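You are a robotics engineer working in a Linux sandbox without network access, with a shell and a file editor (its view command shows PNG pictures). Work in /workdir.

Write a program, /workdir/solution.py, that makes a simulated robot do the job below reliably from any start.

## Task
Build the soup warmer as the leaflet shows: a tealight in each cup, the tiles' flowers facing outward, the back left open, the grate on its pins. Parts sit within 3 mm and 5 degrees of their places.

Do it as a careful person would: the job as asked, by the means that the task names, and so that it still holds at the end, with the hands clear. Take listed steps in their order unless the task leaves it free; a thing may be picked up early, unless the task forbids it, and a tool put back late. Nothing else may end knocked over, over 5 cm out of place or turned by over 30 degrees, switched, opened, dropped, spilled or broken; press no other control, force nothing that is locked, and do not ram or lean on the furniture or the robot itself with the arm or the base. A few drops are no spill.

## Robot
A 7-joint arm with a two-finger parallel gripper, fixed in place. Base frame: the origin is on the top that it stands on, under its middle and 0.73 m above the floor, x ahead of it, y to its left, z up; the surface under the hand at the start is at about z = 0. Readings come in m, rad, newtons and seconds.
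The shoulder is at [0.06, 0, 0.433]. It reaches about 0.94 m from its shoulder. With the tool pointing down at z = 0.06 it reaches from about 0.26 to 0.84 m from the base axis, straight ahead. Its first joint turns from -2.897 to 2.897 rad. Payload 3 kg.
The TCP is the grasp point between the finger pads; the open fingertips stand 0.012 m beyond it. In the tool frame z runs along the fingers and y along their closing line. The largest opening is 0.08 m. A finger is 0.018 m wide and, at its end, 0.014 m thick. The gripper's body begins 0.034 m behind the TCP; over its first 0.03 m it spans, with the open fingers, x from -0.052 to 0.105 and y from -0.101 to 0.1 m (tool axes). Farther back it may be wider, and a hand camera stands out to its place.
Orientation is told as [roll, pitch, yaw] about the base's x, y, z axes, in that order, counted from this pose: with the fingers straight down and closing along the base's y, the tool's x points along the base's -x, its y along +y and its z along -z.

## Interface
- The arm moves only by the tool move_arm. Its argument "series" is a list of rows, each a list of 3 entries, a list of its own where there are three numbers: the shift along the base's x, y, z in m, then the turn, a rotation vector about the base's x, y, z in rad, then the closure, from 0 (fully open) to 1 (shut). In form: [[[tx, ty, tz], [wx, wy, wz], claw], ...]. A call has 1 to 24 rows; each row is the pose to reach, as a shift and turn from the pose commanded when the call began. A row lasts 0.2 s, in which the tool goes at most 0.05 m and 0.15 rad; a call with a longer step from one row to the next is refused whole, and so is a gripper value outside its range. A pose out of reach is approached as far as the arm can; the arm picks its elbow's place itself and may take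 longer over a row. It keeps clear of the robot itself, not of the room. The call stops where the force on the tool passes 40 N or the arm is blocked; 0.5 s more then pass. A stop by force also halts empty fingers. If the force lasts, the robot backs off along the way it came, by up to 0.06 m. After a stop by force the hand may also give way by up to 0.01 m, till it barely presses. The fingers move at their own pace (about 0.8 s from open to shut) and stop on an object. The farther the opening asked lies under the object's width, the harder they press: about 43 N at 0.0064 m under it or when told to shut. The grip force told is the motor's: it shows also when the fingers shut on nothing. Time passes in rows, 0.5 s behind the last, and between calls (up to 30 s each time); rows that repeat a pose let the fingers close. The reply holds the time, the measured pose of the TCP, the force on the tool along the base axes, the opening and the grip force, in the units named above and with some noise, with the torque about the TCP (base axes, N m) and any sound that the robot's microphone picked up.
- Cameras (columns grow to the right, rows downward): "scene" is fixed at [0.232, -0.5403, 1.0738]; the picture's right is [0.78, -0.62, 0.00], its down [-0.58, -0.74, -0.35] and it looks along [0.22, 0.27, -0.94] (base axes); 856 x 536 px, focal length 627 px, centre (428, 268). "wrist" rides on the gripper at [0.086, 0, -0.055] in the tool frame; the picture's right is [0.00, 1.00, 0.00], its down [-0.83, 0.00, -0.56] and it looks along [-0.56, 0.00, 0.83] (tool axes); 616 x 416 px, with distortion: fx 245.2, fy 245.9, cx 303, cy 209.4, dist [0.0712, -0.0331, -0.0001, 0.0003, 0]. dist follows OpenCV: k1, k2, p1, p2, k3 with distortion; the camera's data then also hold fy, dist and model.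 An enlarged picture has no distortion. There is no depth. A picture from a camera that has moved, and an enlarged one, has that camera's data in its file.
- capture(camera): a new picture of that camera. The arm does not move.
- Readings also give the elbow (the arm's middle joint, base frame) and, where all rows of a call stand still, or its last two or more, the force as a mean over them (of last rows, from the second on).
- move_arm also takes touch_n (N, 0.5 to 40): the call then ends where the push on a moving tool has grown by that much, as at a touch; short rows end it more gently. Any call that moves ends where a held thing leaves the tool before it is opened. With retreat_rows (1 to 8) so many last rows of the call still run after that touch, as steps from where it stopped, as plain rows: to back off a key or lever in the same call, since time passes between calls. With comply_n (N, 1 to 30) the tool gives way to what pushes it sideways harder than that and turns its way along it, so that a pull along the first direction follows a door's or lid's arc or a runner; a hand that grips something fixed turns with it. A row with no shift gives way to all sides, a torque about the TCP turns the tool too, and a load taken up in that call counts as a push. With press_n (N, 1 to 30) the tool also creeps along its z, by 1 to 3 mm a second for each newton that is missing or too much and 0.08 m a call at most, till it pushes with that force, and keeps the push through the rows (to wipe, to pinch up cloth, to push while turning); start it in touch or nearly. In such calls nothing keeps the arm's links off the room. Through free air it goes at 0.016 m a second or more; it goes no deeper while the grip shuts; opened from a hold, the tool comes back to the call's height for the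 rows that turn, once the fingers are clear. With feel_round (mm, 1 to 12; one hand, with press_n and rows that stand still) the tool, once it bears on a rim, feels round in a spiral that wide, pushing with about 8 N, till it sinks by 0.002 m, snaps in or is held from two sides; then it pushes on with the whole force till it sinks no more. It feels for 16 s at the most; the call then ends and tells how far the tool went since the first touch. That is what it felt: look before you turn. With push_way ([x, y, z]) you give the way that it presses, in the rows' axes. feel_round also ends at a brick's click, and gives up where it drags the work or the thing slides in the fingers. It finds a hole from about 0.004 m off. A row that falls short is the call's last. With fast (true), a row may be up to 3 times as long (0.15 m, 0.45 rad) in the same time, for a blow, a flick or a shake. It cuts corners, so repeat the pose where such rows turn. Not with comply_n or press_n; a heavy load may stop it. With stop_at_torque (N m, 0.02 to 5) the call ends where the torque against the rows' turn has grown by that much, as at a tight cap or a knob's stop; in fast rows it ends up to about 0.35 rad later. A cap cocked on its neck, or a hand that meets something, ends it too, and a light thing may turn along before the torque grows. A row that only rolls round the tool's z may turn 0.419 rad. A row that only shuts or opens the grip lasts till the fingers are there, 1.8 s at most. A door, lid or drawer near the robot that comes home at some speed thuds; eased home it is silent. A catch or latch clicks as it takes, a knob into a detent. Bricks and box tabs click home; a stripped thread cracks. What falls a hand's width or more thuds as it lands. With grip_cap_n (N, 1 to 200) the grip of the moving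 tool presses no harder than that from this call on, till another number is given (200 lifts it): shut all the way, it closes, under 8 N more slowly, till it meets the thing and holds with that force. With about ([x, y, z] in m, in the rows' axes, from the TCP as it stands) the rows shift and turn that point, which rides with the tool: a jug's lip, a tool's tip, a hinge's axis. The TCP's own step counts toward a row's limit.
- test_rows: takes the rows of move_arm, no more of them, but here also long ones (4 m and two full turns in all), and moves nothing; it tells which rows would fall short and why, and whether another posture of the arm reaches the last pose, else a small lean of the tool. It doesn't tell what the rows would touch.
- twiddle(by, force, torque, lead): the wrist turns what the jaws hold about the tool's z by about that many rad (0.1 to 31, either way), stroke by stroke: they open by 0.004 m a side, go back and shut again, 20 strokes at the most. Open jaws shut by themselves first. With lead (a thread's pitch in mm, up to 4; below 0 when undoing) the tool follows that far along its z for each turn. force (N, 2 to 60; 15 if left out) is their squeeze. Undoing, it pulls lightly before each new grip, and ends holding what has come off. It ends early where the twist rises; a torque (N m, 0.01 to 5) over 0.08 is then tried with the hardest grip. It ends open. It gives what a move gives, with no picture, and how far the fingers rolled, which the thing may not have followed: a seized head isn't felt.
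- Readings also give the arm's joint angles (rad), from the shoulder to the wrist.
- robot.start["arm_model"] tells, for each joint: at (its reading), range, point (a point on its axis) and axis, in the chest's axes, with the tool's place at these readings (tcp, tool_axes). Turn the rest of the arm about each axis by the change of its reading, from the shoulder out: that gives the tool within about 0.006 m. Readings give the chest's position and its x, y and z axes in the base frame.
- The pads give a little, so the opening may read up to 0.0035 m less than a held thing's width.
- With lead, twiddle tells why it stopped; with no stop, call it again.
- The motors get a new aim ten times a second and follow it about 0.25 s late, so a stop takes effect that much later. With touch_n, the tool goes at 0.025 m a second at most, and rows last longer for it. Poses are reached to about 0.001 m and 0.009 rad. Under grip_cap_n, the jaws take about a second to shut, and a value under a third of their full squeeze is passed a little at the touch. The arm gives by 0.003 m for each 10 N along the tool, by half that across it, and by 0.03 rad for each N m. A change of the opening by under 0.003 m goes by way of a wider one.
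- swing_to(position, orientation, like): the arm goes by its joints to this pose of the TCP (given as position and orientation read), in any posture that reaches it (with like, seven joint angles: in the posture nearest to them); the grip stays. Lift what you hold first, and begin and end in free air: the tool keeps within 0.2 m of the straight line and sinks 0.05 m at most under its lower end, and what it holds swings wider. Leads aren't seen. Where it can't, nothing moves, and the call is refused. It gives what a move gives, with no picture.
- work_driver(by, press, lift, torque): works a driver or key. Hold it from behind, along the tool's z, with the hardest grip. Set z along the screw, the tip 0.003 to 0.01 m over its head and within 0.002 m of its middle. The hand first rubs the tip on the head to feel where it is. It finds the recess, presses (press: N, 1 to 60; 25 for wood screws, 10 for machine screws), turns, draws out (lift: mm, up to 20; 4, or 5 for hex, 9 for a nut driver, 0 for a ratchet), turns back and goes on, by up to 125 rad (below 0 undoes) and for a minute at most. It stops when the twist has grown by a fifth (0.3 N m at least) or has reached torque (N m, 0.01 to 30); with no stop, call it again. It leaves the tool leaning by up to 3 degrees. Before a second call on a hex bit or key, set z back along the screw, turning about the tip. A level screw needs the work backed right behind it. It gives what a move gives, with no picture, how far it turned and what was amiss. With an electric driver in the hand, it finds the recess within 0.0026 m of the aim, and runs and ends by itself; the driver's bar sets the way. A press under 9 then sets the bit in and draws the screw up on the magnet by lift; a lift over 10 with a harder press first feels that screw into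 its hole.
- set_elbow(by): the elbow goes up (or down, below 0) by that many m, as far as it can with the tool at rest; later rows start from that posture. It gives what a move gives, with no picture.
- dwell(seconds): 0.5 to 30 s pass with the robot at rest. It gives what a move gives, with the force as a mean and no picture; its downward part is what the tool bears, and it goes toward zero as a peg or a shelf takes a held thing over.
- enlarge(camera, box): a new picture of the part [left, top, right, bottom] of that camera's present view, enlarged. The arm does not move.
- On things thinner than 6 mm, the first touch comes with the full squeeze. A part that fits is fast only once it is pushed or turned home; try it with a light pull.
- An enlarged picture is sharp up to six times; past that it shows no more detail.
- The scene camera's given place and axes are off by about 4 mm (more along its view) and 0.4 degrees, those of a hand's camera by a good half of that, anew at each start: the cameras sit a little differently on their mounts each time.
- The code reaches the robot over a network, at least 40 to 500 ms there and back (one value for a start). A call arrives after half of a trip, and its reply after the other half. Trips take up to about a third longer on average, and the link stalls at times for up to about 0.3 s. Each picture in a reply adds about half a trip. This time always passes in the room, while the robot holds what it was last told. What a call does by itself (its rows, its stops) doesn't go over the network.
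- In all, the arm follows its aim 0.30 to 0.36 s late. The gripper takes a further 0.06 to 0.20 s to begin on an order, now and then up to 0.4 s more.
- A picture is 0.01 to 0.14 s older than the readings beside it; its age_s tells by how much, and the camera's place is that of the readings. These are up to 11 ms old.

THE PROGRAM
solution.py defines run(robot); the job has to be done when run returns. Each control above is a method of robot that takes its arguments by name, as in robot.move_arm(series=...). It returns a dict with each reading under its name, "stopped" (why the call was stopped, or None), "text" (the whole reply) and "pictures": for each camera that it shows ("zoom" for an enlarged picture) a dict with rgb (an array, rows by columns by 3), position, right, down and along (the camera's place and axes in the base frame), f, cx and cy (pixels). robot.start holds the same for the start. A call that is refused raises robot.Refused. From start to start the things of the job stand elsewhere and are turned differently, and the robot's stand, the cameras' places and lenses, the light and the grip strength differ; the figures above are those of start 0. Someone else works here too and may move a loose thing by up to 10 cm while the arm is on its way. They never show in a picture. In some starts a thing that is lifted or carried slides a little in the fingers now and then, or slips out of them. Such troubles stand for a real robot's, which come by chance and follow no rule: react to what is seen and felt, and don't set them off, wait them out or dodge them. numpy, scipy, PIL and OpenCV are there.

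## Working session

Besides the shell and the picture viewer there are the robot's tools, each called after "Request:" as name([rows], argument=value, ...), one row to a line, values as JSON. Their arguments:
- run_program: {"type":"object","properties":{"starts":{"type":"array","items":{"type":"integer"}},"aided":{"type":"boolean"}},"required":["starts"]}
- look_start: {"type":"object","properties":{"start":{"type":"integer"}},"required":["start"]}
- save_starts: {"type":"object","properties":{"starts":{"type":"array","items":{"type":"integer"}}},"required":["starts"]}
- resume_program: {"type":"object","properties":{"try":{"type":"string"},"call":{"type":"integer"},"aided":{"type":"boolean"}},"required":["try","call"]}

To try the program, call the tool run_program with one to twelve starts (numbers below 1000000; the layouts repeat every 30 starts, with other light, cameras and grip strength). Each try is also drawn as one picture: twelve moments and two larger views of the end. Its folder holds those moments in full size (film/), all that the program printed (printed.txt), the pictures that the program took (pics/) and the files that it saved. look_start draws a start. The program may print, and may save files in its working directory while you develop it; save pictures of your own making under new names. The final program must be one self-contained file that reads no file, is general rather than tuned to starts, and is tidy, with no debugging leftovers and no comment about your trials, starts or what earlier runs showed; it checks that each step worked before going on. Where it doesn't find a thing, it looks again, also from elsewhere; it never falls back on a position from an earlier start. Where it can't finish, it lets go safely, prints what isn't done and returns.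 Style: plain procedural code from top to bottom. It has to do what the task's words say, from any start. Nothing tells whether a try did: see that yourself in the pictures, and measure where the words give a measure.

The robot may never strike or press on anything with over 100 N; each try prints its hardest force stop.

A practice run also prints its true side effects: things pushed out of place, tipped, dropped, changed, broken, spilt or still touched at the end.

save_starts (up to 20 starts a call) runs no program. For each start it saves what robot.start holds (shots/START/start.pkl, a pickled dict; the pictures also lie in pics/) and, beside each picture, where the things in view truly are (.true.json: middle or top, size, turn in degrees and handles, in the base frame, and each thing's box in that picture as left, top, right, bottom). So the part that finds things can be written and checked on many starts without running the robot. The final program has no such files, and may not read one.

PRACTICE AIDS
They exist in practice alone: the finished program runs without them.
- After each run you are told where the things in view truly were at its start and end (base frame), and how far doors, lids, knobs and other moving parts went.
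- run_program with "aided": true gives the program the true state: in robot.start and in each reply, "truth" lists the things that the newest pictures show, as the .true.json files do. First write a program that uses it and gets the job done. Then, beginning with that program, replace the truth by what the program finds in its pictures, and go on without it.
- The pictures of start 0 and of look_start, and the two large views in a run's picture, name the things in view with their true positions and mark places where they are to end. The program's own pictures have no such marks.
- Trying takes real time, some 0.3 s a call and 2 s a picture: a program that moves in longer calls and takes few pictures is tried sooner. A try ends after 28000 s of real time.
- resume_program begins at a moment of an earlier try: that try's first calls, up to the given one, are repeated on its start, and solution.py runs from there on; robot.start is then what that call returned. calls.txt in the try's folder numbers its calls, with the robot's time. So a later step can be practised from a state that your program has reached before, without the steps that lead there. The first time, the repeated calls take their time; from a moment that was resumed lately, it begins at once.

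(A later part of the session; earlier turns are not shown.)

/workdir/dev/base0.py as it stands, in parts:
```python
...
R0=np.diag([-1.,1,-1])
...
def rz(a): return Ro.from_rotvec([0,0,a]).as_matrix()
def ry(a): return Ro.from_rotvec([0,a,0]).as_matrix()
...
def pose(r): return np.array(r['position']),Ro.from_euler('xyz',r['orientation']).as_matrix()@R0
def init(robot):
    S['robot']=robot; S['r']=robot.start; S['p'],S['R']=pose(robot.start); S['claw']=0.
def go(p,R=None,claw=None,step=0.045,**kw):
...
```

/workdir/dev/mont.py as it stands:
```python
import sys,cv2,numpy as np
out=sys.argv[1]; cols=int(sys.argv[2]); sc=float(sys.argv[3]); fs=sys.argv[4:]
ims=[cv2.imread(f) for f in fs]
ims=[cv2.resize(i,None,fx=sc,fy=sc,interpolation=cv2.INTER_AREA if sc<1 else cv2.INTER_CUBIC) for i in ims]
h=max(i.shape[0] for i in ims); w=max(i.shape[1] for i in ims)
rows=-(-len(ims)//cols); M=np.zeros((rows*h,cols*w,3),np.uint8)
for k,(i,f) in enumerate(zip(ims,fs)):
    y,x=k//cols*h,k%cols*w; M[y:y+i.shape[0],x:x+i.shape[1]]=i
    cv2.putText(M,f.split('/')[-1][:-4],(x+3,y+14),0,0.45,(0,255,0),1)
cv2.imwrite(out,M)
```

View /workdir/v/a.png

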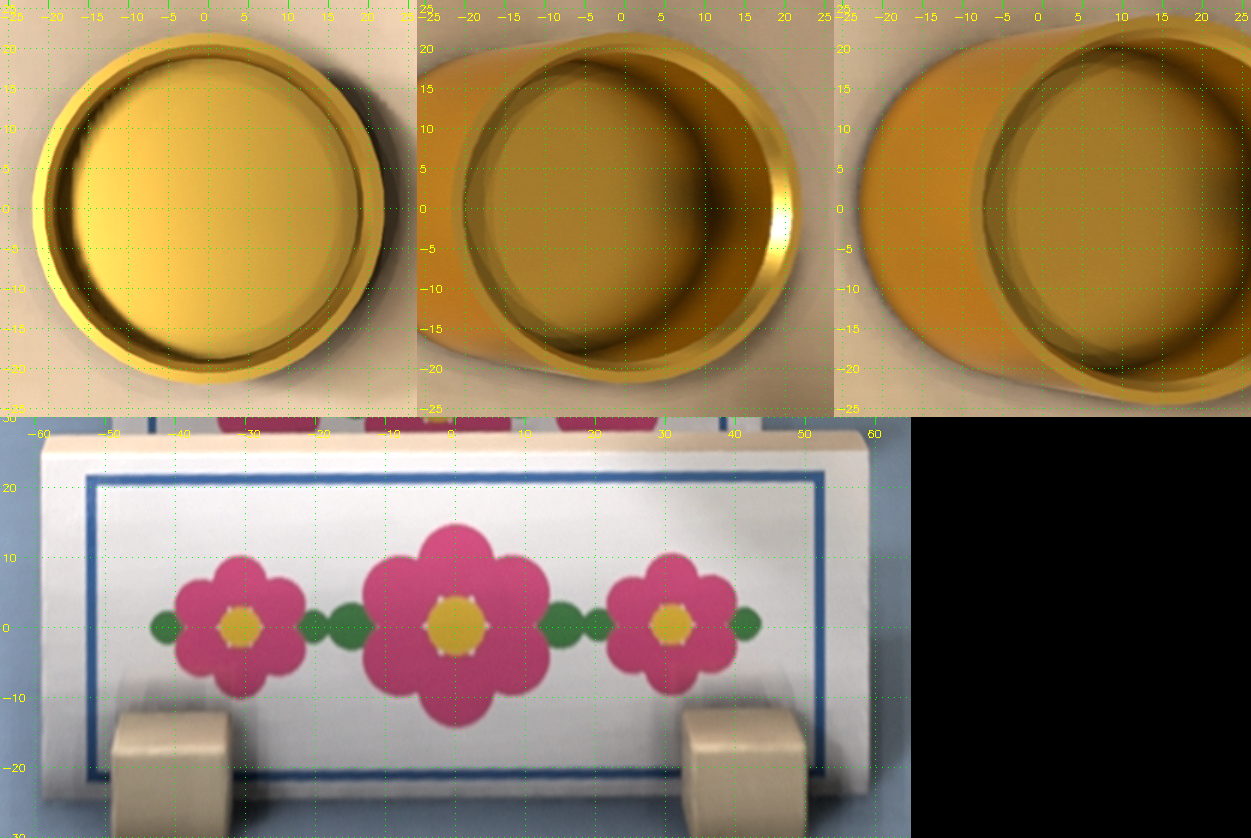

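```bash
cd /workdir
cat > dev/e3.py <<'EOF'
def run(robot):
    init(robot)
    D=[]
    for az,r,z,pit in [(-0.7,0.36,0.42,0.35),(-0.55,0.6,0.40,0.2),(0.0,0.6,0.40,0.2),(0.45,0.6,0.40,0.2),(1.15,0.36,0.42,0.45),(0.6,0.36,0.42,0.45),(0,0.36,0.42,0.45)]:
        p=rz(az)@[r,0,z]
        a=go(p,rz(az)@ry(pit)@R0)
        c=robot.capture(camera='wrist')
        D.append((c['pictures']['wrist'],pose(c),c['truth']))
        print(a['joint angles'],np.round((a['position']-p)*1000,1),np.round((c['position']-p)*1000,1))
    pickle.dump(D,open('D.pkl','wb'))
    if abs(robot.start['position'][0]-0.2639)<0.001:
      for p in ([0.5,-0.1,0.15],[0.5003,-0.1,0.15],[0.5006,-0.1,0.15],[0.5003,-0.1002,0.15],[0.5003,-0.1002,0.13],[0.5003,-0.1002,0.11],[0.7,-0.3,0.15]):
        a=go(p,R0); o=[(a['position']-np.array(p))*1000]
        for i in range(2):
            a=robot.dwell(seconds=0.5); o.append((a['position']-np.array(p))*1000)
        print(np.round(o,1).tolist(),a['orientation'],a['force'],a['joint angles'])
      print(robot.test_rows(series=[[[0.1,0,0],[0,0,0],0],[[0.3,0,0],[0,0,0],0]]))
      print(robot.test_rows(series=[[[-0.1,0,0],[0,0,1],0],[[-0.1,0,0],[0,0,-2.9],0]]))
      print(robot.test_rows(series=[[[-0.1,0,0],[0,0,1],0]]))
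EOF
cat dev/base0.py dev/e3.py > solution.py
```

```text
(no output)
```

Request:
run_program(starts=[0,13,14,17,21,24], aided=true)

```text
start 0: the program crashed; ended at 2 s after 2 calls; force stops 0; side effects: none; picture: runs/006_start0/film.png
truly, at the start (base frame, m): warmer base middle [0.477, -0.13, 0.011], turned -45.0 degrees; candle cup middle [0.602, -0.354, 0.017], turned -176.0 degrees; tealight middle [0.612, -0.265, 0.016], turned -45.0 degrees; candle cup middle [0.633, -0.51, 0.009], turned 130.0 degrees; tealight middle [0.708, -0.355, 0.016], turned 165.0 degrees; grooved post middle [0.469, -0.279, 0.01], turned -172.0 degrees; grooved post middle [0.559, -0.451, 0.037], turned -88.0 degrees; grooved post middle [0.228, -0.088, 0.037], turned 88.0 degrees; grooved post middle [0.29, -0.13, 0.037], turned -95.0 degrees; flowered tile middle [0.711, -0.285, 0.033], turned -45.0 degrees; flowered tile middle [0.744, -0.253, 0.033], turned -45.0 degrees; flowered tile middle [0.776, -0.22, 0.033], turned -45.0 degrees; pot grate middle [0.336, 0.103, 0.021], turned -45.0 degrees
truly, at the end (base frame, m): warmer base middle [0.477, -0.13, 0.011], turned -45.0 degrees; candle cup middle [0.602, -0.354, 0.017], turned -176.0 degrees; tealight middle [0.612, -0.265, 0.016], turned -45.0 degrees; candle cup middle [0.633, -0.51, 0.009], turned 130.0 degrees; tealight middle [0.708, -0.355, 0.016], turned 165.0 degrees; grooved post middle [0.469, -0.279, 0.01], turned -172.0 degrees; grooved post middle [0.559, -0.451, 0.037], turned -88.0 degrees; grooved post middle [0.228, -0.088, 0.037], turned 88.0 degrees; grooved post middle [0.29, -0.13, 0.037], turned -95.0 degrees; flowered tile middle [0.711, -0.285, 0.033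], turned -45.0 degrees; flowered tile middle [0.744, -0.253, 0.033], turned -45.0 degrees; flowered tile middle [0.776, -0.22, 0.033], turned -45.0 degrees; pot grate middle [0.336, 0.103, 0.021], turned -45.0 degrees
Traceback (most recent call last):
  File "solution.py", line 50, in run
    D.append((c['pictures']['wrist'],pose(c),c['truth']))
                                     ~~~~^^^
  File "solution.py", line 10, in pose
    def pose(r): return np.array(r['position']),Ro.from_euler('xyz',r['orientation']).as_matrix()@R0
                                 ~^^^^^^^^^^^^
KeyError: 'position'

start 13: the program crashed; ended at 4 s after 2 calls; force stops 0; side effects: none; picture: runs/006_start13/film.png
truly, at the start (base frame, m): warmer base middle [0.491, 0.148, 0.011], turned -91.0 degrees; candle cup middle [0.708, 0.181, 0.017], turned -164.0 degrees; tealight middle [0.67, 0.295, 0.016], turned 0.0 degrees; candle cup middle [0.747, 0.105, 0.009], turned -124.0 degrees; tealight middle [0.811, 0.296, 0.016], turned 23.0 degrees; grooved post middle [0.774, 0.182, 0.045], turned -71.0 degrees; grooved post middle [0.624, 0.22, 0.045], turned 4.0 degrees; flowered tile middle [0.755, 0.351, 0.033], turned 0.0 degrees; flowered tile middle [0.755, 0.397, 0.033], turned 0.0 degrees; flowered tile middle [0.755, 0.443, 0.033], turned 0.0 degrees; pot grate middle [0.177, 0.36, 0.021], turned 0.0 degrees; leaflet middle [0.296, 0.576, 0.133], turned 0.0 degrees; parts board middle [0.168, 0.315, 0.011], turned 0.0 degrees; parts board middle [0.755, 0.315, 0.011], turned 0.0 degrees
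truly, at the end (base frame, m): warmer base middle [0.491, 0.148, 0.011], turned -91.0 degrees; candle cup middle [0.708, 0.181, 0.017], turned -164.0 degrees; tealight middle [0.67, 0.295, 0.016], turned 0.0 degrees; candle cup middle [0.747, 0.105, 0.009], turned -124.0 degrees; tealight middle [0.811, 0.296, 0.016], turned 23.0 degrees; grooved post middle [0.774, 0.182, 0.045], turned -71.0 degrees; grooved post middle [0.624, 0.22, 0.045], turned 4.0 degrees; grooved post middle [0.259, 0.155, 0.037], turned 68.0 degrees; flowered tile middle [0.755, 0.351, 0.033], turned 0.0 degrees; flowered tile middle [0.755, 0.397, 0.033], turned 0.0 degrees; flowered tile middle [0.755, 0.443, 0.033], turned 0.0 degrees; pot grate middle [0.177, 0.36, 0.021], turned 0.0 degrees
Traceback (most recent call last):
  File "solution.py", line 50, in run
    D.append((c['pictures']['wrist'],pose(c),c['truth']))
                                     ~~~~^^^
  File "solution.py", line 10, in pose
    def pose(r): return np.array(r['position']),Ro.from_euler('xyz',r['orientation']).as_matrix()@R0
                                 ~^^^^^^^^^^^^
KeyError: 'position'

start 14: the program crashed; ended at 4 s after 2 calls; force stops 0; side effects: none; picture: runs/006_start14/film.png
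truly, at the start (base frame, m): warmer base middle [0.414, -0.166, 0.011], turned 131.0 degrees; candle cup middle [0.635, -0.365, 0.017], turned 130.0 degrees; tealight middle [0.633, -0.271, 0.016], turned -32.0 degrees; candle cup middle [0.701, -0.447, 0.017], turned -46.0 degrees; tealight middle [0.755, -0.34, 0.016], turned -146.0 degrees; grooved post middle [0.881, -0.173, 0.037], turned -120.0 degrees; grooved post middle [0.784, -0.046, 0.037], turned -49.0 degrees; grooved post middle [0.349, 0.011, 0.045], turned -176.0 degrees; grooved post middle [0.318, -0.024, 0.045], turned -48.0 degrees; flowered tile middle [0.735, -0.267, 0.033], turned -32.0 degrees; flowered tile middle [0.759, -0.228, 0.033], turned -32.0 degrees; flowered tile middle [0.783, -0.189, 0.033], turned -32.0 degrees; pot grate middle [0.372, 0.139, 0.021], turned -45.0 degrees; leaflet middle [0.567, 0.242, 0.133], turned -45.0 degrees; parts board middle [0.333, 0.114, 0.011], turned -45.0 degrees
truly, at the end (base frame, m): warmer base middle [0.414, -0.166, 0.011], turned 131.0 degrees; candle cup middle [0.635, -0.365, 0.017], turned 130.0 degrees; tealight middle [0.633, -0.271, 0.016], turned -32.0 degrees; candle cup middle [0.701, -0.447, 0.017], turned -46.0 degrees; tealight middle [0.755, -0.34, 0.016], turned -146.0 degrees; grooved post middle [0.881, -0.173, 0.037], turned -120.0 degrees; grooved post middle [0.784, -0.046, 0.037], turned -49.0 degrees; grooved post middle [0.349, 0.011, 0.045], turned -176.0 degrees; grooved post middle [0.318, -0.024, 0.045], turned -48.0 degrees; flowered tile middle [0.735, -0.267, 0.033], turned -32.0 degrees; flowered tile middle [0.759, -0.228, 0.033], turned -32.0 degrees; flowered tile middle [0.783, -0.189, 0.033],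 turned -32.0 degrees; pot grate middle [0.372, 0.139, 0.021], turned -45.0 degrees
Traceback (most recent call last):
  File "solution.py", line 50, in run
    D.append((c['pictures']['wrist'],pose(c),c['truth']))
                                     ~~~~^^^
  File "solution.py", line 10, in pose
    def pose(r): return np.array(r['position']),Ro.from_euler('xyz',r['orientation']).as_matrix()@R0
                                 ~^^^^^^^^^^^^
KeyError: 'position'

start 17: the program crashed; ended at 3 s after 2 calls; force stops 0; side effects: none; picture: runs/006_start17/film.png
truly, at the start (base frame, m): warmer base middle [0.38, 0.3, 0.011], turned 0.0 degrees; candle cup middle [0.539, 0.088, 0.009], turned -120.0 degrees; tealight middle [0.444, 0.161, 0.008], turned 83.0 degrees; candle cup middle [0.646, 0.16, 0.014], turned 119.0 degrees; tealight middle [0.682, 0.283, 0.016], turned -23.0 degrees; grooved post middle [0.816, 0.152, 0.037], turned -178.0 degrees; grooved post middle [0.688, 0.481, 0.037], turned 133.0 degrees; grooved post middle [0.171, 0.12, 0.01], turned 167.0 degrees; grooved post middle [0.268, 0.146, 0.037], turned 69.0 degrees; flowered tile middle [0.655, 0.351, 0.033], turned 0.0 degrees; flowered tile middle [0.655, 0.397, 0.033], turned 0.0 degrees; flowered tile middle [0.655, 0.443, 0.033], turned 0.0 degrees; pot grate middle [0.085, 0.355, 0.021], turned -2.0 degrees; leaflet middle [0.18, 0.572, 0.133], turned 0.0 degrees; parts board middle [0.074, 0.31, 0.011], turned -2.0 degrees
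truly, at the end (base frame, m): warmer base middle [0.38, 0.3, 0.011], turned 0.0 degrees; candle cup middle [0.539, 0.088, 0.009], turned -120.0 degrees; tealight middle [0.444, 0.161, 0.008], turned 83.0 degrees; candle cup middle [0.646, 0.16, 0.014], turned 119.0 degrees; tealight middle [0.682, 0.283, 0.016], turned -23.0 degrees; grooved post middle [0.816, 0.152, 0.037], turned -178.0 degrees; grooved post middle [0.688, 0.481, 0.037], turned 133.0 degrees; grooved post middle [0.171, 0.12, 0.01], turned 167.0 degrees; grooved post middle [0.268, 0.146, 0.037], turned 69.0 degrees; flowered tile middle [0.655, 0.351, 0.033], turned 0.0 degrees; flowered tile middle [0.655, 0.397, 0.033], turned 0.0 degrees; flowered tile middle [0.655, 0.443, 0.033], turned 0.0 degrees; pot grate middle [0.085, 0.355, 0.021], turned -2.0 degrees; parts board middle [0.074, 0.31, 0.011], turned -2.0 degrees
Traceback (most recent call last):
  File "solution.py", line 50, in run
    D.append((c['pictures']['wrist'],pose(c),c['truth']))
                                     ~~~~^^^
  File "solution.py", line 10, in pose
    def pose(r): return np.array(r['position']),Ro.from_euler('xyz',r['orientation']).as_matrix()@R0
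                                 ~^^^^^^^^^^^^
KeyError: 'position'

start 21: the program crashed; ended at 2 s after 2 calls; force stops 0; side effects: none; picture: runs/006_start21/film.png
truly, at the start (base frame, m): warmer base middle [0.351, -0.099, 0.011], turned 47.0 degrees; candle cup middle [0.491, -0.299, 0.009], turned 41.0 degrees; tealight middle [0.576, -0.159, 0.016], turned -45.0 degrees; candle cup middle [0.583, -0.272, 0.017], turned -45.0 degrees; tealight middle [0.653, -0.289, 0.016], turned -51.0 degrees; grooved post middle [0.541, -0.231, 0.045], turned 147.0 degrees; grooved post middle [0.762, -0.306, 0.037], turned 10.0 degrees; grooved post middle [0.276, 0.088, 0.045], turned 114.0 degrees; grooved post middle [0.312, 0.025, 0.037], turned -4.0 degrees; flowered tile middle [0.676, -0.179, 0.033], turned -45.0 degrees; flowered tile middle [0.709, -0.147, 0.033], turned -45.0 degrees; flowered tile middle [0.741, -0.114, 0.033], turned -45.0 degrees; pot grate middle [0.298, 0.209, 0.021], turned -43.0 degrees
truly, at the end (base frame, m): warmer base middle [0.351, -0.099, 0.011], turned 47.0 degrees; candle cup middle [0.491, -0.299, 0.009], turned 41.0 degrees; tealight middle [0.576, -0.159, 0.016], turned -45.0 degrees; candle cup middle [0.583, -0.272, 0.017], turned -45.0 degrees; tealight middle [0.653, -0.289, 0.016], turned -51.0 degrees; grooved post middle [0.541, -0.231, 0.045], turned 147.0 degrees; grooved post middle [0.762, -0.306, 0.037], turned 10.0 degrees; grooved post middle [0.276, 0.088, 0.045], turned 114.0 degrees; grooved post middle [0.312, 0.025, 0.037], turned -4.0 degrees; flowered tile middle [0.676, -0.179, 0.033], turned -45.0 degrees; flowered tile middle [0.709, -0.147, 0.033], turned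 -45.0 degrees; flowered tile middle [0.741, -0.114, 0.033], turned -45.0 degrees; pot grate middle [0.298, 0.209, 0.021], turned -43.0 degrees
Traceback (most recent call last):
  File "solution.py", line 50, in run
    D.append((c['pictures']['wrist'],pose(c),c['truth']))
                                     ~~~~^^^
  File "solution.py", line 10, in pose
    def pose(r): return np.array(r['position']),Ro.from_euler('xyz',r['orientation']).as_matrix()@R0
                                 ~^^^^^^^^^^^^
KeyError: 'position'

start 24: the program crashed; ended at 3 s after 2 calls; force stops 0; side effects: none; picture: runs/006_start24/film.png
truly, at the start (base frame, m): warmer base middle [0.38, 0.3, 0.011], turned 0.0 degrees; candle cup middle [0.432, 0.09, 0.009], turned -26.0 degrees; tealight middle [0.578, 0.294, 0.016], turned 1.0 degrees; candle cup middle [0.664, 0.161, 0.014], turned -41.0 degrees; tealight middle [0.684, 0.306, 0.016], turned 26.0 degrees; grooved post middle [0.587, 0.138, 0.037], turned 17.0 degrees; grooved post middle [0.837, 0.303, 0.037], turned 153.0 degrees; grooved post middle [0.008, 0.355, 0.045], turned 141.0 degrees; grooved post middle [0.186, 0.123, 0.01], turned 122.0 degrees; flowered tile middle [0.662, 0.352, 0.033], turned 1.0 degrees; flowered tile middle [0.661, 0.398, 0.033], turned 1.0 degrees; flowered tile middle [0.66, 0.444, 0.033], turned 1.0 degrees; pot grate middle [0.115, 0.36, 0.021], turned 0.0 degrees; leaflet middle [0.164, 0.57, 0.133], turned 0.0 degrees; parts board middle [0.105, 0.315, 0.011], turned 0.0 degrees
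truly, at the end (base frame, m): warmer base middle [0.38, 0.3, 0.011], turned 0.0 degrees; candle cup middle [0.432, 0.09, 0.009], turned -26.0 degrees; tealight middle [0.578, 0.294, 0.016], turned 1.0 degrees; candle cup middle [0.664, 0.161, 0.014], turned -41.0 degrees; tealight middle [0.684, 0.306, 0.016], turned 26.0 degrees; grooved post middle [0.587, 0.138, 0.037], turned 17.0 degrees; grooved post middle [0.837, 0.303, 0.037], turned 153.0 degrees; grooved post middle [0.186, 0.123, 0.01], turned 122.0 degrees; flowered tile middle [0.662, 0.352, 0.033], turned 1.0 degrees; flowered tile middle [0.661, 0.398, 0.033], turned 1.0 degrees; flowered tile middle [0.66, 0.444, 0.033], turned 1.0 degrees; pot grate middle [0.115, 0.36, 0.021], turned 0.0 degrees; parts board middle [0.105, 0.315, 0.011], turned 0.0 degrees; leaflet middle [0.164, 0.57, 0.133], turned 0.0 degrees
Traceback (most recent call last):
  File "solution.py", line 50, in run
    D.append((c['pictures']['wrist'],pose(c),c['truth']))
                                     ~~~~^^^
  File "solution.py", line 10, in pose
    def pose(r): return np.array(r['position']),Ro.from_euler('xyz',r['orientation']).as_matrix()@R0
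                                 ~^^^^^^^^^^^^
KeyError: 'position'
```

```bash
cd /workdir; cat runs/*start0/printed.txt | cut -c1-700 | tail -14; ls runs
```

```text
Traceback (most recent call last):
  File "solution.py", line 50, in run
    D.append((c['pictures']['wrist'],pose(c),c['truth']))
                                     ~~~~^^^
  File "solution.py", line 10, in pose
    def pose(r): return np.array(r['position']),Ro.from_euler('xyz',r['orientation']).as_matrix()@R0
                                 ~^^^^^^^^^^^^
KeyError: 'position'
002_start1
004_start6
005_start18
006_start0
006_start13
006_start14
006_start17
006_start21
006_start24
```

```bash
cd /workdir; rm -rf runs/006_*; sed -i "s/pose(c),c\['truth'\]/pose(a),c.get('truth')/; s/,np.round((c\['position'\]-p)\*1000,1))/,list(c))/" dev/e3.py; cat dev/base0.py dev/e3.py > solution.py
```

```text
(no output)
```

Request:
run_program(starts=[0], aided=true)

```text
start 0: the program ran to its end; ended at 42 s after 38 calls; force stops 0; side effects: none; picture: runs/007_start0/film.png
truly, at the start (base frame, m): warmer base middle [0.477, -0.13, 0.011], turned -45.0 degrees; candle cup middle [0.602, -0.354, 0.017], turned -176.0 degrees; tealight middle [0.612, -0.265, 0.016], turned -45.0 degrees; candle cup middle [0.633, -0.51, 0.009], turned 130.0 degrees; tealight middle [0.708, -0.355, 0.016], turned 165.0 degrees; grooved post middle [0.469, -0.279, 0.01], turned -172.0 degrees; grooved post middle [0.559, -0.451, 0.037], turned -88.0 degrees; grooved post middle [0.228, -0.088, 0.037], turned 88.0 degrees; grooved post middle [0.29, -0.13, 0.037], turned -95.0 degrees; flowered tile middle [0.711, -0.285, 0.033], turned -45.0 degrees; flowered tile middle [0.744, -0.253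, 0.033], turned -45.0 degrees; flowered tile middle [0.776, -0.22, 0.033], turned -45.0 degrees; pot grate middle [0.336, 0.103, 0.021], turned -45.0 degrees
truly, at the end (base frame, m): warmer base middle [0.477, -0.13, 0.011], turned -45.0 degrees; candle cup middle [0.602, -0.354, 0.017], turned -176.0 degrees; tealight middle [0.612, -0.265, 0.016], turned -45.0 degrees; candle cup middle [0.633, -0.51, 0.009], turned 130.0 degrees; tealight middle [0.708, -0.355, 0.016], turned 165.0 degrees; grooved post middle [0.469, -0.279, 0.01], turned -172.0 degrees; grooved post middle [0.559, -0.451, 0.037], turned -88.0 degrees; grooved post middle [0.228, -0.088, 0.037], turned 88.0 degrees; grooved post middle [0.29, -0.13, 0.037], turned -95.0 degrees; flowered tile middle [0.711, -0.285, 0.033], turned -45.0 degrees; flowered tile middle [0.744, -0.253, 0.033], turned -45.0 degrees; flowered tile middle [0.776, -0.22, 0.033], turned -45.0 degrees; pot grate middle [0.336, 0.103, 0.021], turned -45.0 degrees; parts board middle [0.686, -0.311, 0.011], turned -45.0 degrees
, 0.033], 'size': [0.119, 0.004, 0.05], 'yaw': -45.0, 'tilt': 0, 'foot_top_z': [0.008, 0.058]}, {'name': 'pot grate', 'centre': [0.336, 0.103, 0.021], 'size': [0.148, 0.148, 0.009], 'yaw': -45.0, 'tilt': 0, 'foot_top_z': [0.016, 0.025]}, {'name': 'parts board', 'centre': [0.686, -0.311, 0.011], 'size': [0.27, 0.28, 0.022], 'yaw': -45.0, 'tilt': 0, 'foot_top_z': [0.0, 0.022]}], 'pictures': {}}
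{'stopped': None, 'text': 'every row is in reach', 'every row is in reach': '', 'truth': [{'name': 'warmer base', 'centre': [0.477, -0.13, 0.011], 'size': [0.165, 0.165, 0.022], 'yaw': -45.0, 'tilt': 0, 'foot_top_z': [0.0, 0.022]}, {'name': 'candle cup', 'centre': [0.602, -0.354, 0.017], 'size': [0.045, 0.045, 0.018], 'yaw': -176.0, 'tilt': 0, 'foot_top_z': [0.008, 0.026]}, {'name': 'tealight', 'centre': [0.612, -0.265, 0.016], 'size': [0.038, 0.038, 0.016], 'yaw': -45.0, 'tilt': 0, 'foot_top_z': [0.008, 0.024]}, {'name': 'candle cup', 'centre': [0.633, -0.51, 0.009], 'size': [0.045, 0.045, 0.018], 'yaw': 130.0, 'tilt': 0, 'foot_top_z': [0.0, 0.018]}, {'name': 'tealight', 'centre': [0.708, -0.355, 0.016], 'size': [0.038, 0.038, 0.016], 'yaw': 165.0, 'tilt': 0, 'foot_top_z': [0.008, 0.024]}, {'name': 'grooved post', 'centre': [0.469, -0.279, 0.01], 'size': [0.02, 0.02, 0.073], 'yaw': -172.0, 'tilt': 90, 'foot_top_z': [0.0, 0.02]}, {'name': 'grooved post', 'centre': [0.559, -0.451, 0.037], 'size': [0.02, 0.02, 0.073], 'yaw': -88.0, 'tilt': 0, 'foot_top_z': [0.0, 0.073]}, {'name': 'grooved post', 'centre': [0.228, -0.088, 0.037], 'size': [0.02, 0.02, 0.073], 'yaw': 88.0, 'tilt': 0, 'foot_top_z': [0.0, 0.073]}, {'name': 'grooved post', 'centre': [0.29, -0.13, 0.037], 'size': [0.02, 0.02, 0.073], 'yaw': -95.0, 'tilt': 0, 'foot_top_z': [0.0, 0.073]}, {'name': 'flowered tile', 'centre': [0.711, -0.285, 0.033], 'size': [0.119, 0.004, 0.05], 'yaw': -45.0, 'tilt': 0, 'foot_top_z': [0.008, 0.058]}, {'name': 'flowered tile', 'centre': [0.744, -0.253, 0.033], 'size': [0.119, 0.004, 0.05], 'yaw': -45.0, 'tilt': 0, 'foot_top_z': [0.008, 0.058]}, {'name': 'flowered tile', 'centre': [0.776, -0.22, 0.033], 'size': [0.119, 0.004, 0.05], 'yaw': -45.0, 'tilt': 0, 'foot_top_z': [0.008, 0.058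]}, {'name': 'pot grate', 'centre': [0.336, 0.103, 0.021], 'size': [0.148, 0.148, 0.009], 'yaw': -45.0, 'tilt': 0, 'foot_top_z': [0.016, 0.025]}, {'name': 'parts board', 'centre': [0.686, -0.311, 0.011], 'size': [0.27, 0.28, 0.022], 'yaw': -45.0, 'tilt': 0, 'foot_top_z': [0.0, 0.022]}], 'pictures': {}}
```

Request:
run_program(starts=[13,14,17,21,24,9,12], aided=true)

```text
start 13: the program ran to its end; ended at 25 s after 14 calls; force stops 0; side effects: none; picture: runs/008_start13/film.png
truly, at the start (base frame, m): warmer base middle [0.491, 0.148, 0.011], turned -91.0 degrees; candle cup middle [0.708, 0.181, 0.017], turned -164.0 degrees; tealight middle [0.67, 0.295, 0.016], turned 0.0 degrees; candle cup middle [0.747, 0.105, 0.009], turned -124.0 degrees; tealight middle [0.811, 0.296, 0.016], turned 23.0 degrees; grooved post middle [0.774, 0.182, 0.045], turned -71.0 degrees; grooved post middle [0.624, 0.22, 0.045], turned 4.0 degrees; flowered tile middle [0.755, 0.351, 0.033], turned 0.0 degrees; flowered tile middle [0.755, 0.397, 0.033], turned 0.0 degrees; flowered tile middle [0.755, 0.443, 0.033], turned 0.0 degrees; pot grate middle [0.177, 0.36, 0.021], turned 0.0 degrees; leaflet middle [0.296, 0.576, 0.133], turned 0.0 degrees; parts board middle [0.168, 0.315, 0.011], turned 0.0 degrees; parts board middle [0.755, 0.315, 0.011], turned 0.0 degrees
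truly, at the end (base frame, m): warmer base middle [0.491, 0.148, 0.011], turned -91.0 degrees; candle cup middle [0.708, 0.181, 0.017], turned -164.0 degrees; tealight middle [0.67, 0.295, 0.016], turned 0.0 degrees; candle cup middle [0.747, 0.105, 0.009], turned -124.0 degrees; tealight middle [0.811, 0.296, 0.016], turned 23.0 degrees; grooved post middle [0.774, 0.182, 0.045], turned -71.0 degrees; grooved post middle [0.624, 0.22, 0.045], turned 4.0 degrees; grooved post middle [0.19, 0.258, 0.045], turned -10.0 degrees; grooved post middle [0.259, 0.155, 0.037], turned 68.0 degrees; flowered tile middle [0.755, 0.351, 0.033], turned 0.0 degrees; flowered tile middle [0.755, 0.397, 0.033], turned 0.0 degrees; flowered tile middle [0.755, 0.443, 0.033], turned 0.0 degrees; pot grate middle [0.177, 0.36, 0.021], turned 0.0 degrees

start 14: the program ran to its end; ended at 22 s after 14 calls; force stops 0; side effects: none; picture: runs/008_start14/film.png
truly, at the start (base frame, m): warmer base middle [0.414, -0.166, 0.011], turned 131.0 degrees; candle cup middle [0.635, -0.365, 0.017], turned 130.0 degrees; tealight middle [0.633, -0.271, 0.016], turned -32.0 degrees; candle cup middle [0.701, -0.447, 0.017], turned -46.0 degrees; tealight middle [0.755, -0.34, 0.016], turned -146.0 degrees; grooved post middle [0.881, -0.173, 0.037], turned -120.0 degrees; grooved post middle [0.784, -0.046, 0.037], turned -49.0 degrees; grooved post middle [0.349, 0.011, 0.045], turned -176.0 degrees; grooved post middle [0.318, -0.024, 0.045], turned -48.0 degrees; flowered tile middle [0.735, -0.267, 0.033], turned -32.0 degrees; flowered tile middle [0.759, -0.228, 0.033], turned -32.0 degrees; flowered tile middle [0.783, -0.189, 0.033], turned -32.0 degrees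; pot grate middle [0.372, 0.139, 0.021], turned -45.0 degrees; leaflet middle [0.567, 0.242, 0.133], turned -45.0 degrees; parts board middle [0.333, 0.114, 0.011], turned -45.0 degrees
truly, at the end (base frame, m): warmer base middle [0.414, -0.166, 0.011], turned 131.0 degrees; candle cup middle [0.635, -0.365, 0.017], turned 130.0 degrees; tealight middle [0.633, -0.271, 0.016], turned -32.0 degrees; candle cup middle [0.701, -0.447, 0.017], turned -46.0 degrees; tealight middle [0.755, -0.34, 0.016], turned -146.0 degrees; grooved post middle [0.881, -0.173, 0.037], turned -120.0 degrees; grooved post middle [0.784, -0.046, 0.037], turned -49.0 degrees; grooved post middle [0.349, 0.011, 0.045], turned -176.0 degrees; grooved post middle [0.318, -0.024, 0.045], turned -48.0 degrees; flowered tile middle [0.735, -0.267, 0.033], turned -32.0 degrees; flowered tile middle [0.759, -0.228, 0.033], turned -32.0 degrees; flowered tile middle [0.783, -0.189, 0.033], turned -32.0 degrees; pot grate middle [0.372, 0.139, 0.021], turned -45.0 degrees; parts board middle [0.333, 0.114, 0.011], turned -45.0 degrees

start 17: the program ran to its end; ended at 17 s after 14 calls; force stops 0; side effects: none; picture: runs/008_start17/film.png
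truly, at the start (base frame, m): warmer base middle [0.38, 0.3, 0.011], turned 0.0 degrees; candle cup middle [0.539, 0.088, 0.009], turned -120.0 degrees; tealight middle [0.444, 0.161, 0.008], turned 83.0 degrees; candle cup middle [0.646, 0.16, 0.014], turned 119.0 degrees; tealight middle [0.682, 0.283, 0.016], turned -23.0 degrees; grooved post middle [0.816, 0.152, 0.037], turned -178.0 degrees; grooved post middle [0.688, 0.481, 0.037], turned 133.0 degrees; grooved post middle [0.171, 0.12, 0.01], turned 167.0 degrees; grooved post middle [0.268, 0.146, 0.037], turned 69.0 degrees; flowered tile middle [0.655, 0.351, 0.033], turned 0.0 degrees; flowered tile middle [0.655, 0.397, 0.033], turned 0.0 degrees; flowered tile middle [0.655, 0.443, 0.033], turned 0.0 degrees; pot grate middle [0.085, 0.355, 0.021], turned -2.0 degrees; leaflet middle [0.18, 0.572, 0.133], turned 0.0 degrees; parts board middle [0.074, 0.31, 0.011], turned -2.0 degrees
truly, at the end (base frame, m): warmer base middle [0.38, 0.3, 0.011], turned 0.0 degrees; candle cup middle [0.539, 0.088, 0.009], turned -120.0 degrees; tealight middle [0.444, 0.161, 0.008], turned 83.0 degrees; candle cup middle [0.646, 0.16, 0.014], turned 119.0 degrees; tealight middle [0.682, 0.283, 0.016], turned -23.0 degrees; grooved post middle [0.816, 0.152, 0.037], turned -178.0 degrees; grooved post middle [0.688, 0.481, 0.037], turned 133.0 degrees; grooved post middle [0.171, 0.12, 0.01], turned 167.0 degrees; grooved post middle [0.268, 0.146, 0.037], turned 69.0 degrees; flowered tile middle [0.655, 0.351, 0.033], turned 0.0 degrees; flowered tile middle [0.655, 0.397, 0.033], turned 0.0 degrees; flowered tile middle [0.655, 0.443, 0.033], turned 0.0 degrees; pot grate middle [0.085, 0.355, 0.021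], turned -2.0 degrees; parts board middle [0.655, 0.315, 0.011], turned 0.0 degrees

start 21: the program ran to its end; ended at 16 s after 14 calls; force stops 0; side effects: none; picture: runs/008_start21/film.png
truly, at the start (base frame, m): warmer base middle [0.351, -0.099, 0.011], turned 47.0 degrees; candle cup middle [0.491, -0.299, 0.009], turned 41.0 degrees; tealight middle [0.576, -0.159, 0.016], turned -45.0 degrees; candle cup middle [0.583, -0.272, 0.017], turned -45.0 degrees; tealight middle [0.653, -0.289, 0.016], turned -51.0 degrees; grooved post middle [0.541, -0.231, 0.045], turned 147.0 degrees; grooved post middle [0.762, -0.306, 0.037], turned 10.0 degrees; grooved post middle [0.276, 0.088, 0.045], turned 114.0 degrees; grooved post middle [0.312, 0.025, 0.037], turned -4.0 degrees; flowered tile middle [0.676, -0.179, 0.033], turned -45.0 degrees; flowered tile middle [0.709, -0.147, 0.033], turned -45.0 degrees; flowered tile middle [0.741, -0.114, 0.033], turned -45.0 degrees; pot grate middle [0.298, 0.209, 0.021], turned -43.0 degrees
truly, at the end (base frame, m): warmer base middle [0.351, -0.099, 0.011], turned 47.0 degrees; candle cup middle [0.491, -0.299, 0.009], turned 41.0 degrees; tealight middle [0.576, -0.159, 0.016], turned -45.0 degrees; candle cup middle [0.583, -0.272, 0.017], turned -45.0 degrees; tealight middle [0.653, -0.289, 0.016], turned -51.0 degrees; grooved post middle [0.541, -0.231, 0.045], turned 147.0 degrees; grooved post middle [0.762, -0.306, 0.037], turned 10.0 degrees; grooved post middle [0.276, 0.088, 0.045], turned 114.0 degrees; grooved post middle [0.312, 0.025, 0.037], turned -4.0 degrees; flowered tile middle [0.676, -0.179, 0.033], turned -45.0 degrees; flowered tile middle [0.709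, -0.147, 0.033], turned -45.0 degrees; flowered tile middle [0.741, -0.114, 0.033], turned -45.0 degrees; pot grate middle [0.298, 0.209, 0.021], turned -43.0 degrees

start 24: the program ran to its end; ended at 18 s after 14 calls; force stops 0; side effects: none; picture: runs/008_start24/film.png
truly, at the start (base frame, m): warmer base middle [0.38, 0.3, 0.011], turned 0.0 degrees; candle cup middle [0.432, 0.09, 0.009], turned -26.0 degrees; tealight middle [0.578, 0.294, 0.016], turned 1.0 degrees; candle cup middle [0.664, 0.161, 0.014], turned -41.0 degrees; tealight middle [0.684, 0.306, 0.016], turned 26.0 degrees; grooved post middle [0.587, 0.138, 0.037], turned 17.0 degrees; grooved post middle [0.837, 0.303, 0.037], turned 153.0 degrees; grooved post middle [0.008, 0.355, 0.045], turned 141.0 degrees; grooved post middle [0.186, 0.123, 0.01], turned 122.0 degrees; flowered tile middle [0.662, 0.352, 0.033], turned 1.0 degrees; flowered tile middle [0.661, 0.398, 0.033], turned 1.0 degrees; flowered tile middle [0.66, 0.444, 0.033], turned 1.0 degrees; pot grate middle [0.115, 0.36, 0.021], turned 0.0 degrees; leaflet middle [0.164, 0.57, 0.133], turned 0.0 degrees; parts board middle [0.105, 0.315, 0.011], turned 0.0 degrees
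truly, at the end (base frame, m): warmer base middle [0.38, 0.3, 0.011], turned 0.0 degrees; candle cup middle [0.432, 0.09, 0.009], turned -26.0 degrees; tealight middle [0.578, 0.294, 0.016], turned 1.0 degrees; candle cup middle [0.664, 0.161, 0.014], turned -41.0 degrees; tealight middle [0.684, 0.306, 0.016], turned 26.0 degrees; grooved post middle [0.587, 0.138, 0.037], turned 17.0 degrees; grooved post middle [0.837, 0.303, 0.037], turned 153.0 degrees; grooved post middle [0.008, 0.355, 0.045], turned 141.0 degrees; grooved post middle [0.186, 0.123, 0.01], turned 122.0 degrees; flowered tile middle [0.662, 0.352, 0.033], turned 1.0 degrees; flowered tile middle [0.661, 0.398, 0.033], turned 1.0 degrees; flowered tile middle [0.66, 0.444, 0.033], turned 1.0 degrees; pot grate middle [0.115, 0.36, 0.021], turned 0.0 degrees; leaflet middle [0.164, 0.57, 0.133], turned 0.0 degrees; parts board middle [0.105, 0.315, 0.011], turned 0.0 degrees; parts board middle [0.663, 0.316, 0.011], turned 1.0 degrees

start 9: the program ran to its end; ended at 23 s after 14 calls; force stops 0; side effects: none; picture: runs/008_start9/film.png
truly, at the start (base frame, m): warmer base middle [0.445, -0.021, 0.011], turned -45.0 degrees; candle cup middle [0.35, -0.263, 0.009], turned 66.0 degrees; tealight middle [0.576, -0.159, 0.016], turned -45.0 degrees; candle cup middle [0.524, -0.329, 0.009], turned -114.0 degrees; tealight middle [0.593, -0.247, 0.016], turned 82.0 degrees; grooved post middle [0.434, -0.223, 0.037], turned -17.0 degrees; grooved post middle [0.81, -0.043, 0.037], turned 99.0 degrees; grooved post middle [0.245, -0.075, 0.037], turned 124.0 degrees; grooved post middle [0.27, 0.068, 0.045], turned -124.0 degrees; flowered tile middle [0.676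, -0.179, 0.033], turned -45.0 degrees; flowered tile middle [0.709, -0.147, 0.033], turned -45.0 degrees; flowered tile middle [0.741, -0.114, 0.033], turned -45.0 degrees; pot grate middle [0.3, 0.209, 0.021], turned -45.0 degrees; leaflet middle [0.489, 0.317, 0.133], turned -45.0 degrees; parts board middle [0.262, 0.184, 0.011], turned -45.0 degrees
truly, at the end (base frame, m): warmer base middle [0.445, -0.021, 0.011], turned -45.0 degrees; candle cup middle [0.35, -0.263, 0.009], turned 66.0 degrees; tealight middle [0.576, -0.159, 0.016], turned -45.0 degrees; candle cup middle [0.524, -0.329, 0.009], turned -114.0 degrees; tealight middle [0.593, -0.247, 0.016], turned 82.0 degrees; grooved post middle [0.434, -0.223, 0.037], turned -17.0 degrees; grooved post middle [0.81, -0.043, 0.037], turned 99.0 degrees; grooved post middle [0.245, -0.075, 0.037], turned 124.0 degrees; grooved post middle [0.27, 0.068, 0.045], turned -124.0 degrees; flowered tile middle [0.676, -0.179, 0.033], turned -45.0 degrees; flowered tile middle [0.709, -0.147, 0.033], turned -45.0 degrees; flowered tile middle [0.741, -0.114, 0.033], turned -45.0 degrees; pot grate middle [0.3, 0.209, 0.021], turned -45.0 degrees

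start 12: the program ran to its end; ended at 20 s after 14 calls; force stops 0; side effects: none; picture: runs/008_start12/film.png
truly, at the start (base frame, m): warmer base middle [0.38, 0.3, 0.011], turned 0.0 degrees; candle cup middle [0.558, 0.19, 0.017], turned -87.0 degrees; tealight middle [0.57, 0.295, 0.016], turned 0.0 degrees; candle cup middle [0.683, 0.179, 0.017], turned -24.0 degrees; tealight middle [0.655, 0.295, 0.016], turned 0.0 degrees; grooved post middle [0.555, 0.13, 0.037], turned -20.0 degrees; grooved post middle [0.819, 0.305, 0.037], turned -21.0 degrees; grooved post middle [0.493, 0.125, 0.037], turned -104.0 degrees; flowered tile middle [0.655, 0.351, 0.033], turned 0.0 degrees; flowered tile middle [0.655, 0.397, 0.033], turned 0.0 degrees; flowered tile middle [0.655, 0.443, 0.033], turned 0.0 degrees; pot grate middle [0.115, 0.36, 0.021], turned 0.0 degrees; parts board middle [0.655, 0.315, 0.011], turned 0.0 degrees
truly, at the end (base frame, m): warmer base middle [0.38, 0.3, 0.011], turned 0.0 degrees; candle cup middle [0.558, 0.19, 0.017], turned -87.0 degrees; tealight middle [0.57, 0.295, 0.016], turned 0.0 degrees; candle cup middle [0.683, 0.179, 0.017], turned -24.0 degrees; tealight middle [0.655, 0.295, 0.016], turned 0.0 degrees; grooved post middle [0.555, 0.13, 0.037], turned -20.0 degrees; grooved post middle [0.819, 0.305, 0.037], turned -21.0 degrees; grooved post middle [0.251, 0.162, 0.037], turned -18.0 degrees; grooved post middle [0.493, 0.125, 0.037], turned -104.0 degrees; flowered tile middle [0.655, 0.351, 0.033], turned 0.0 degrees; flowered tile middle [0.655, 0.397, 0.033], turned 0.0 degrees; flowered tile middle [0.655, 0.443, 0.033], turned 0.0 degrees; pot grate middle [0.115, 0.36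, 0.021], turned 0.0 degrees
```

```bash
cd /workdir
python3 -c "
import pickle,cv2,numpy as np
ims=[]
for d,ii in (('008_start17',(2,3,4)),('008_start21',(0,2,5)),('008_start9',(1,5,6))):
    D=pickle.load(open(f'runs/{d}/D.pkl','rb'))
    ims.append(np.hstack([D[i][0]['rgb'][...,::-1] for i in ii]))
cv2.imwrite('v/a.png',np.vstack(ims))"
```

```text
(no output)
```

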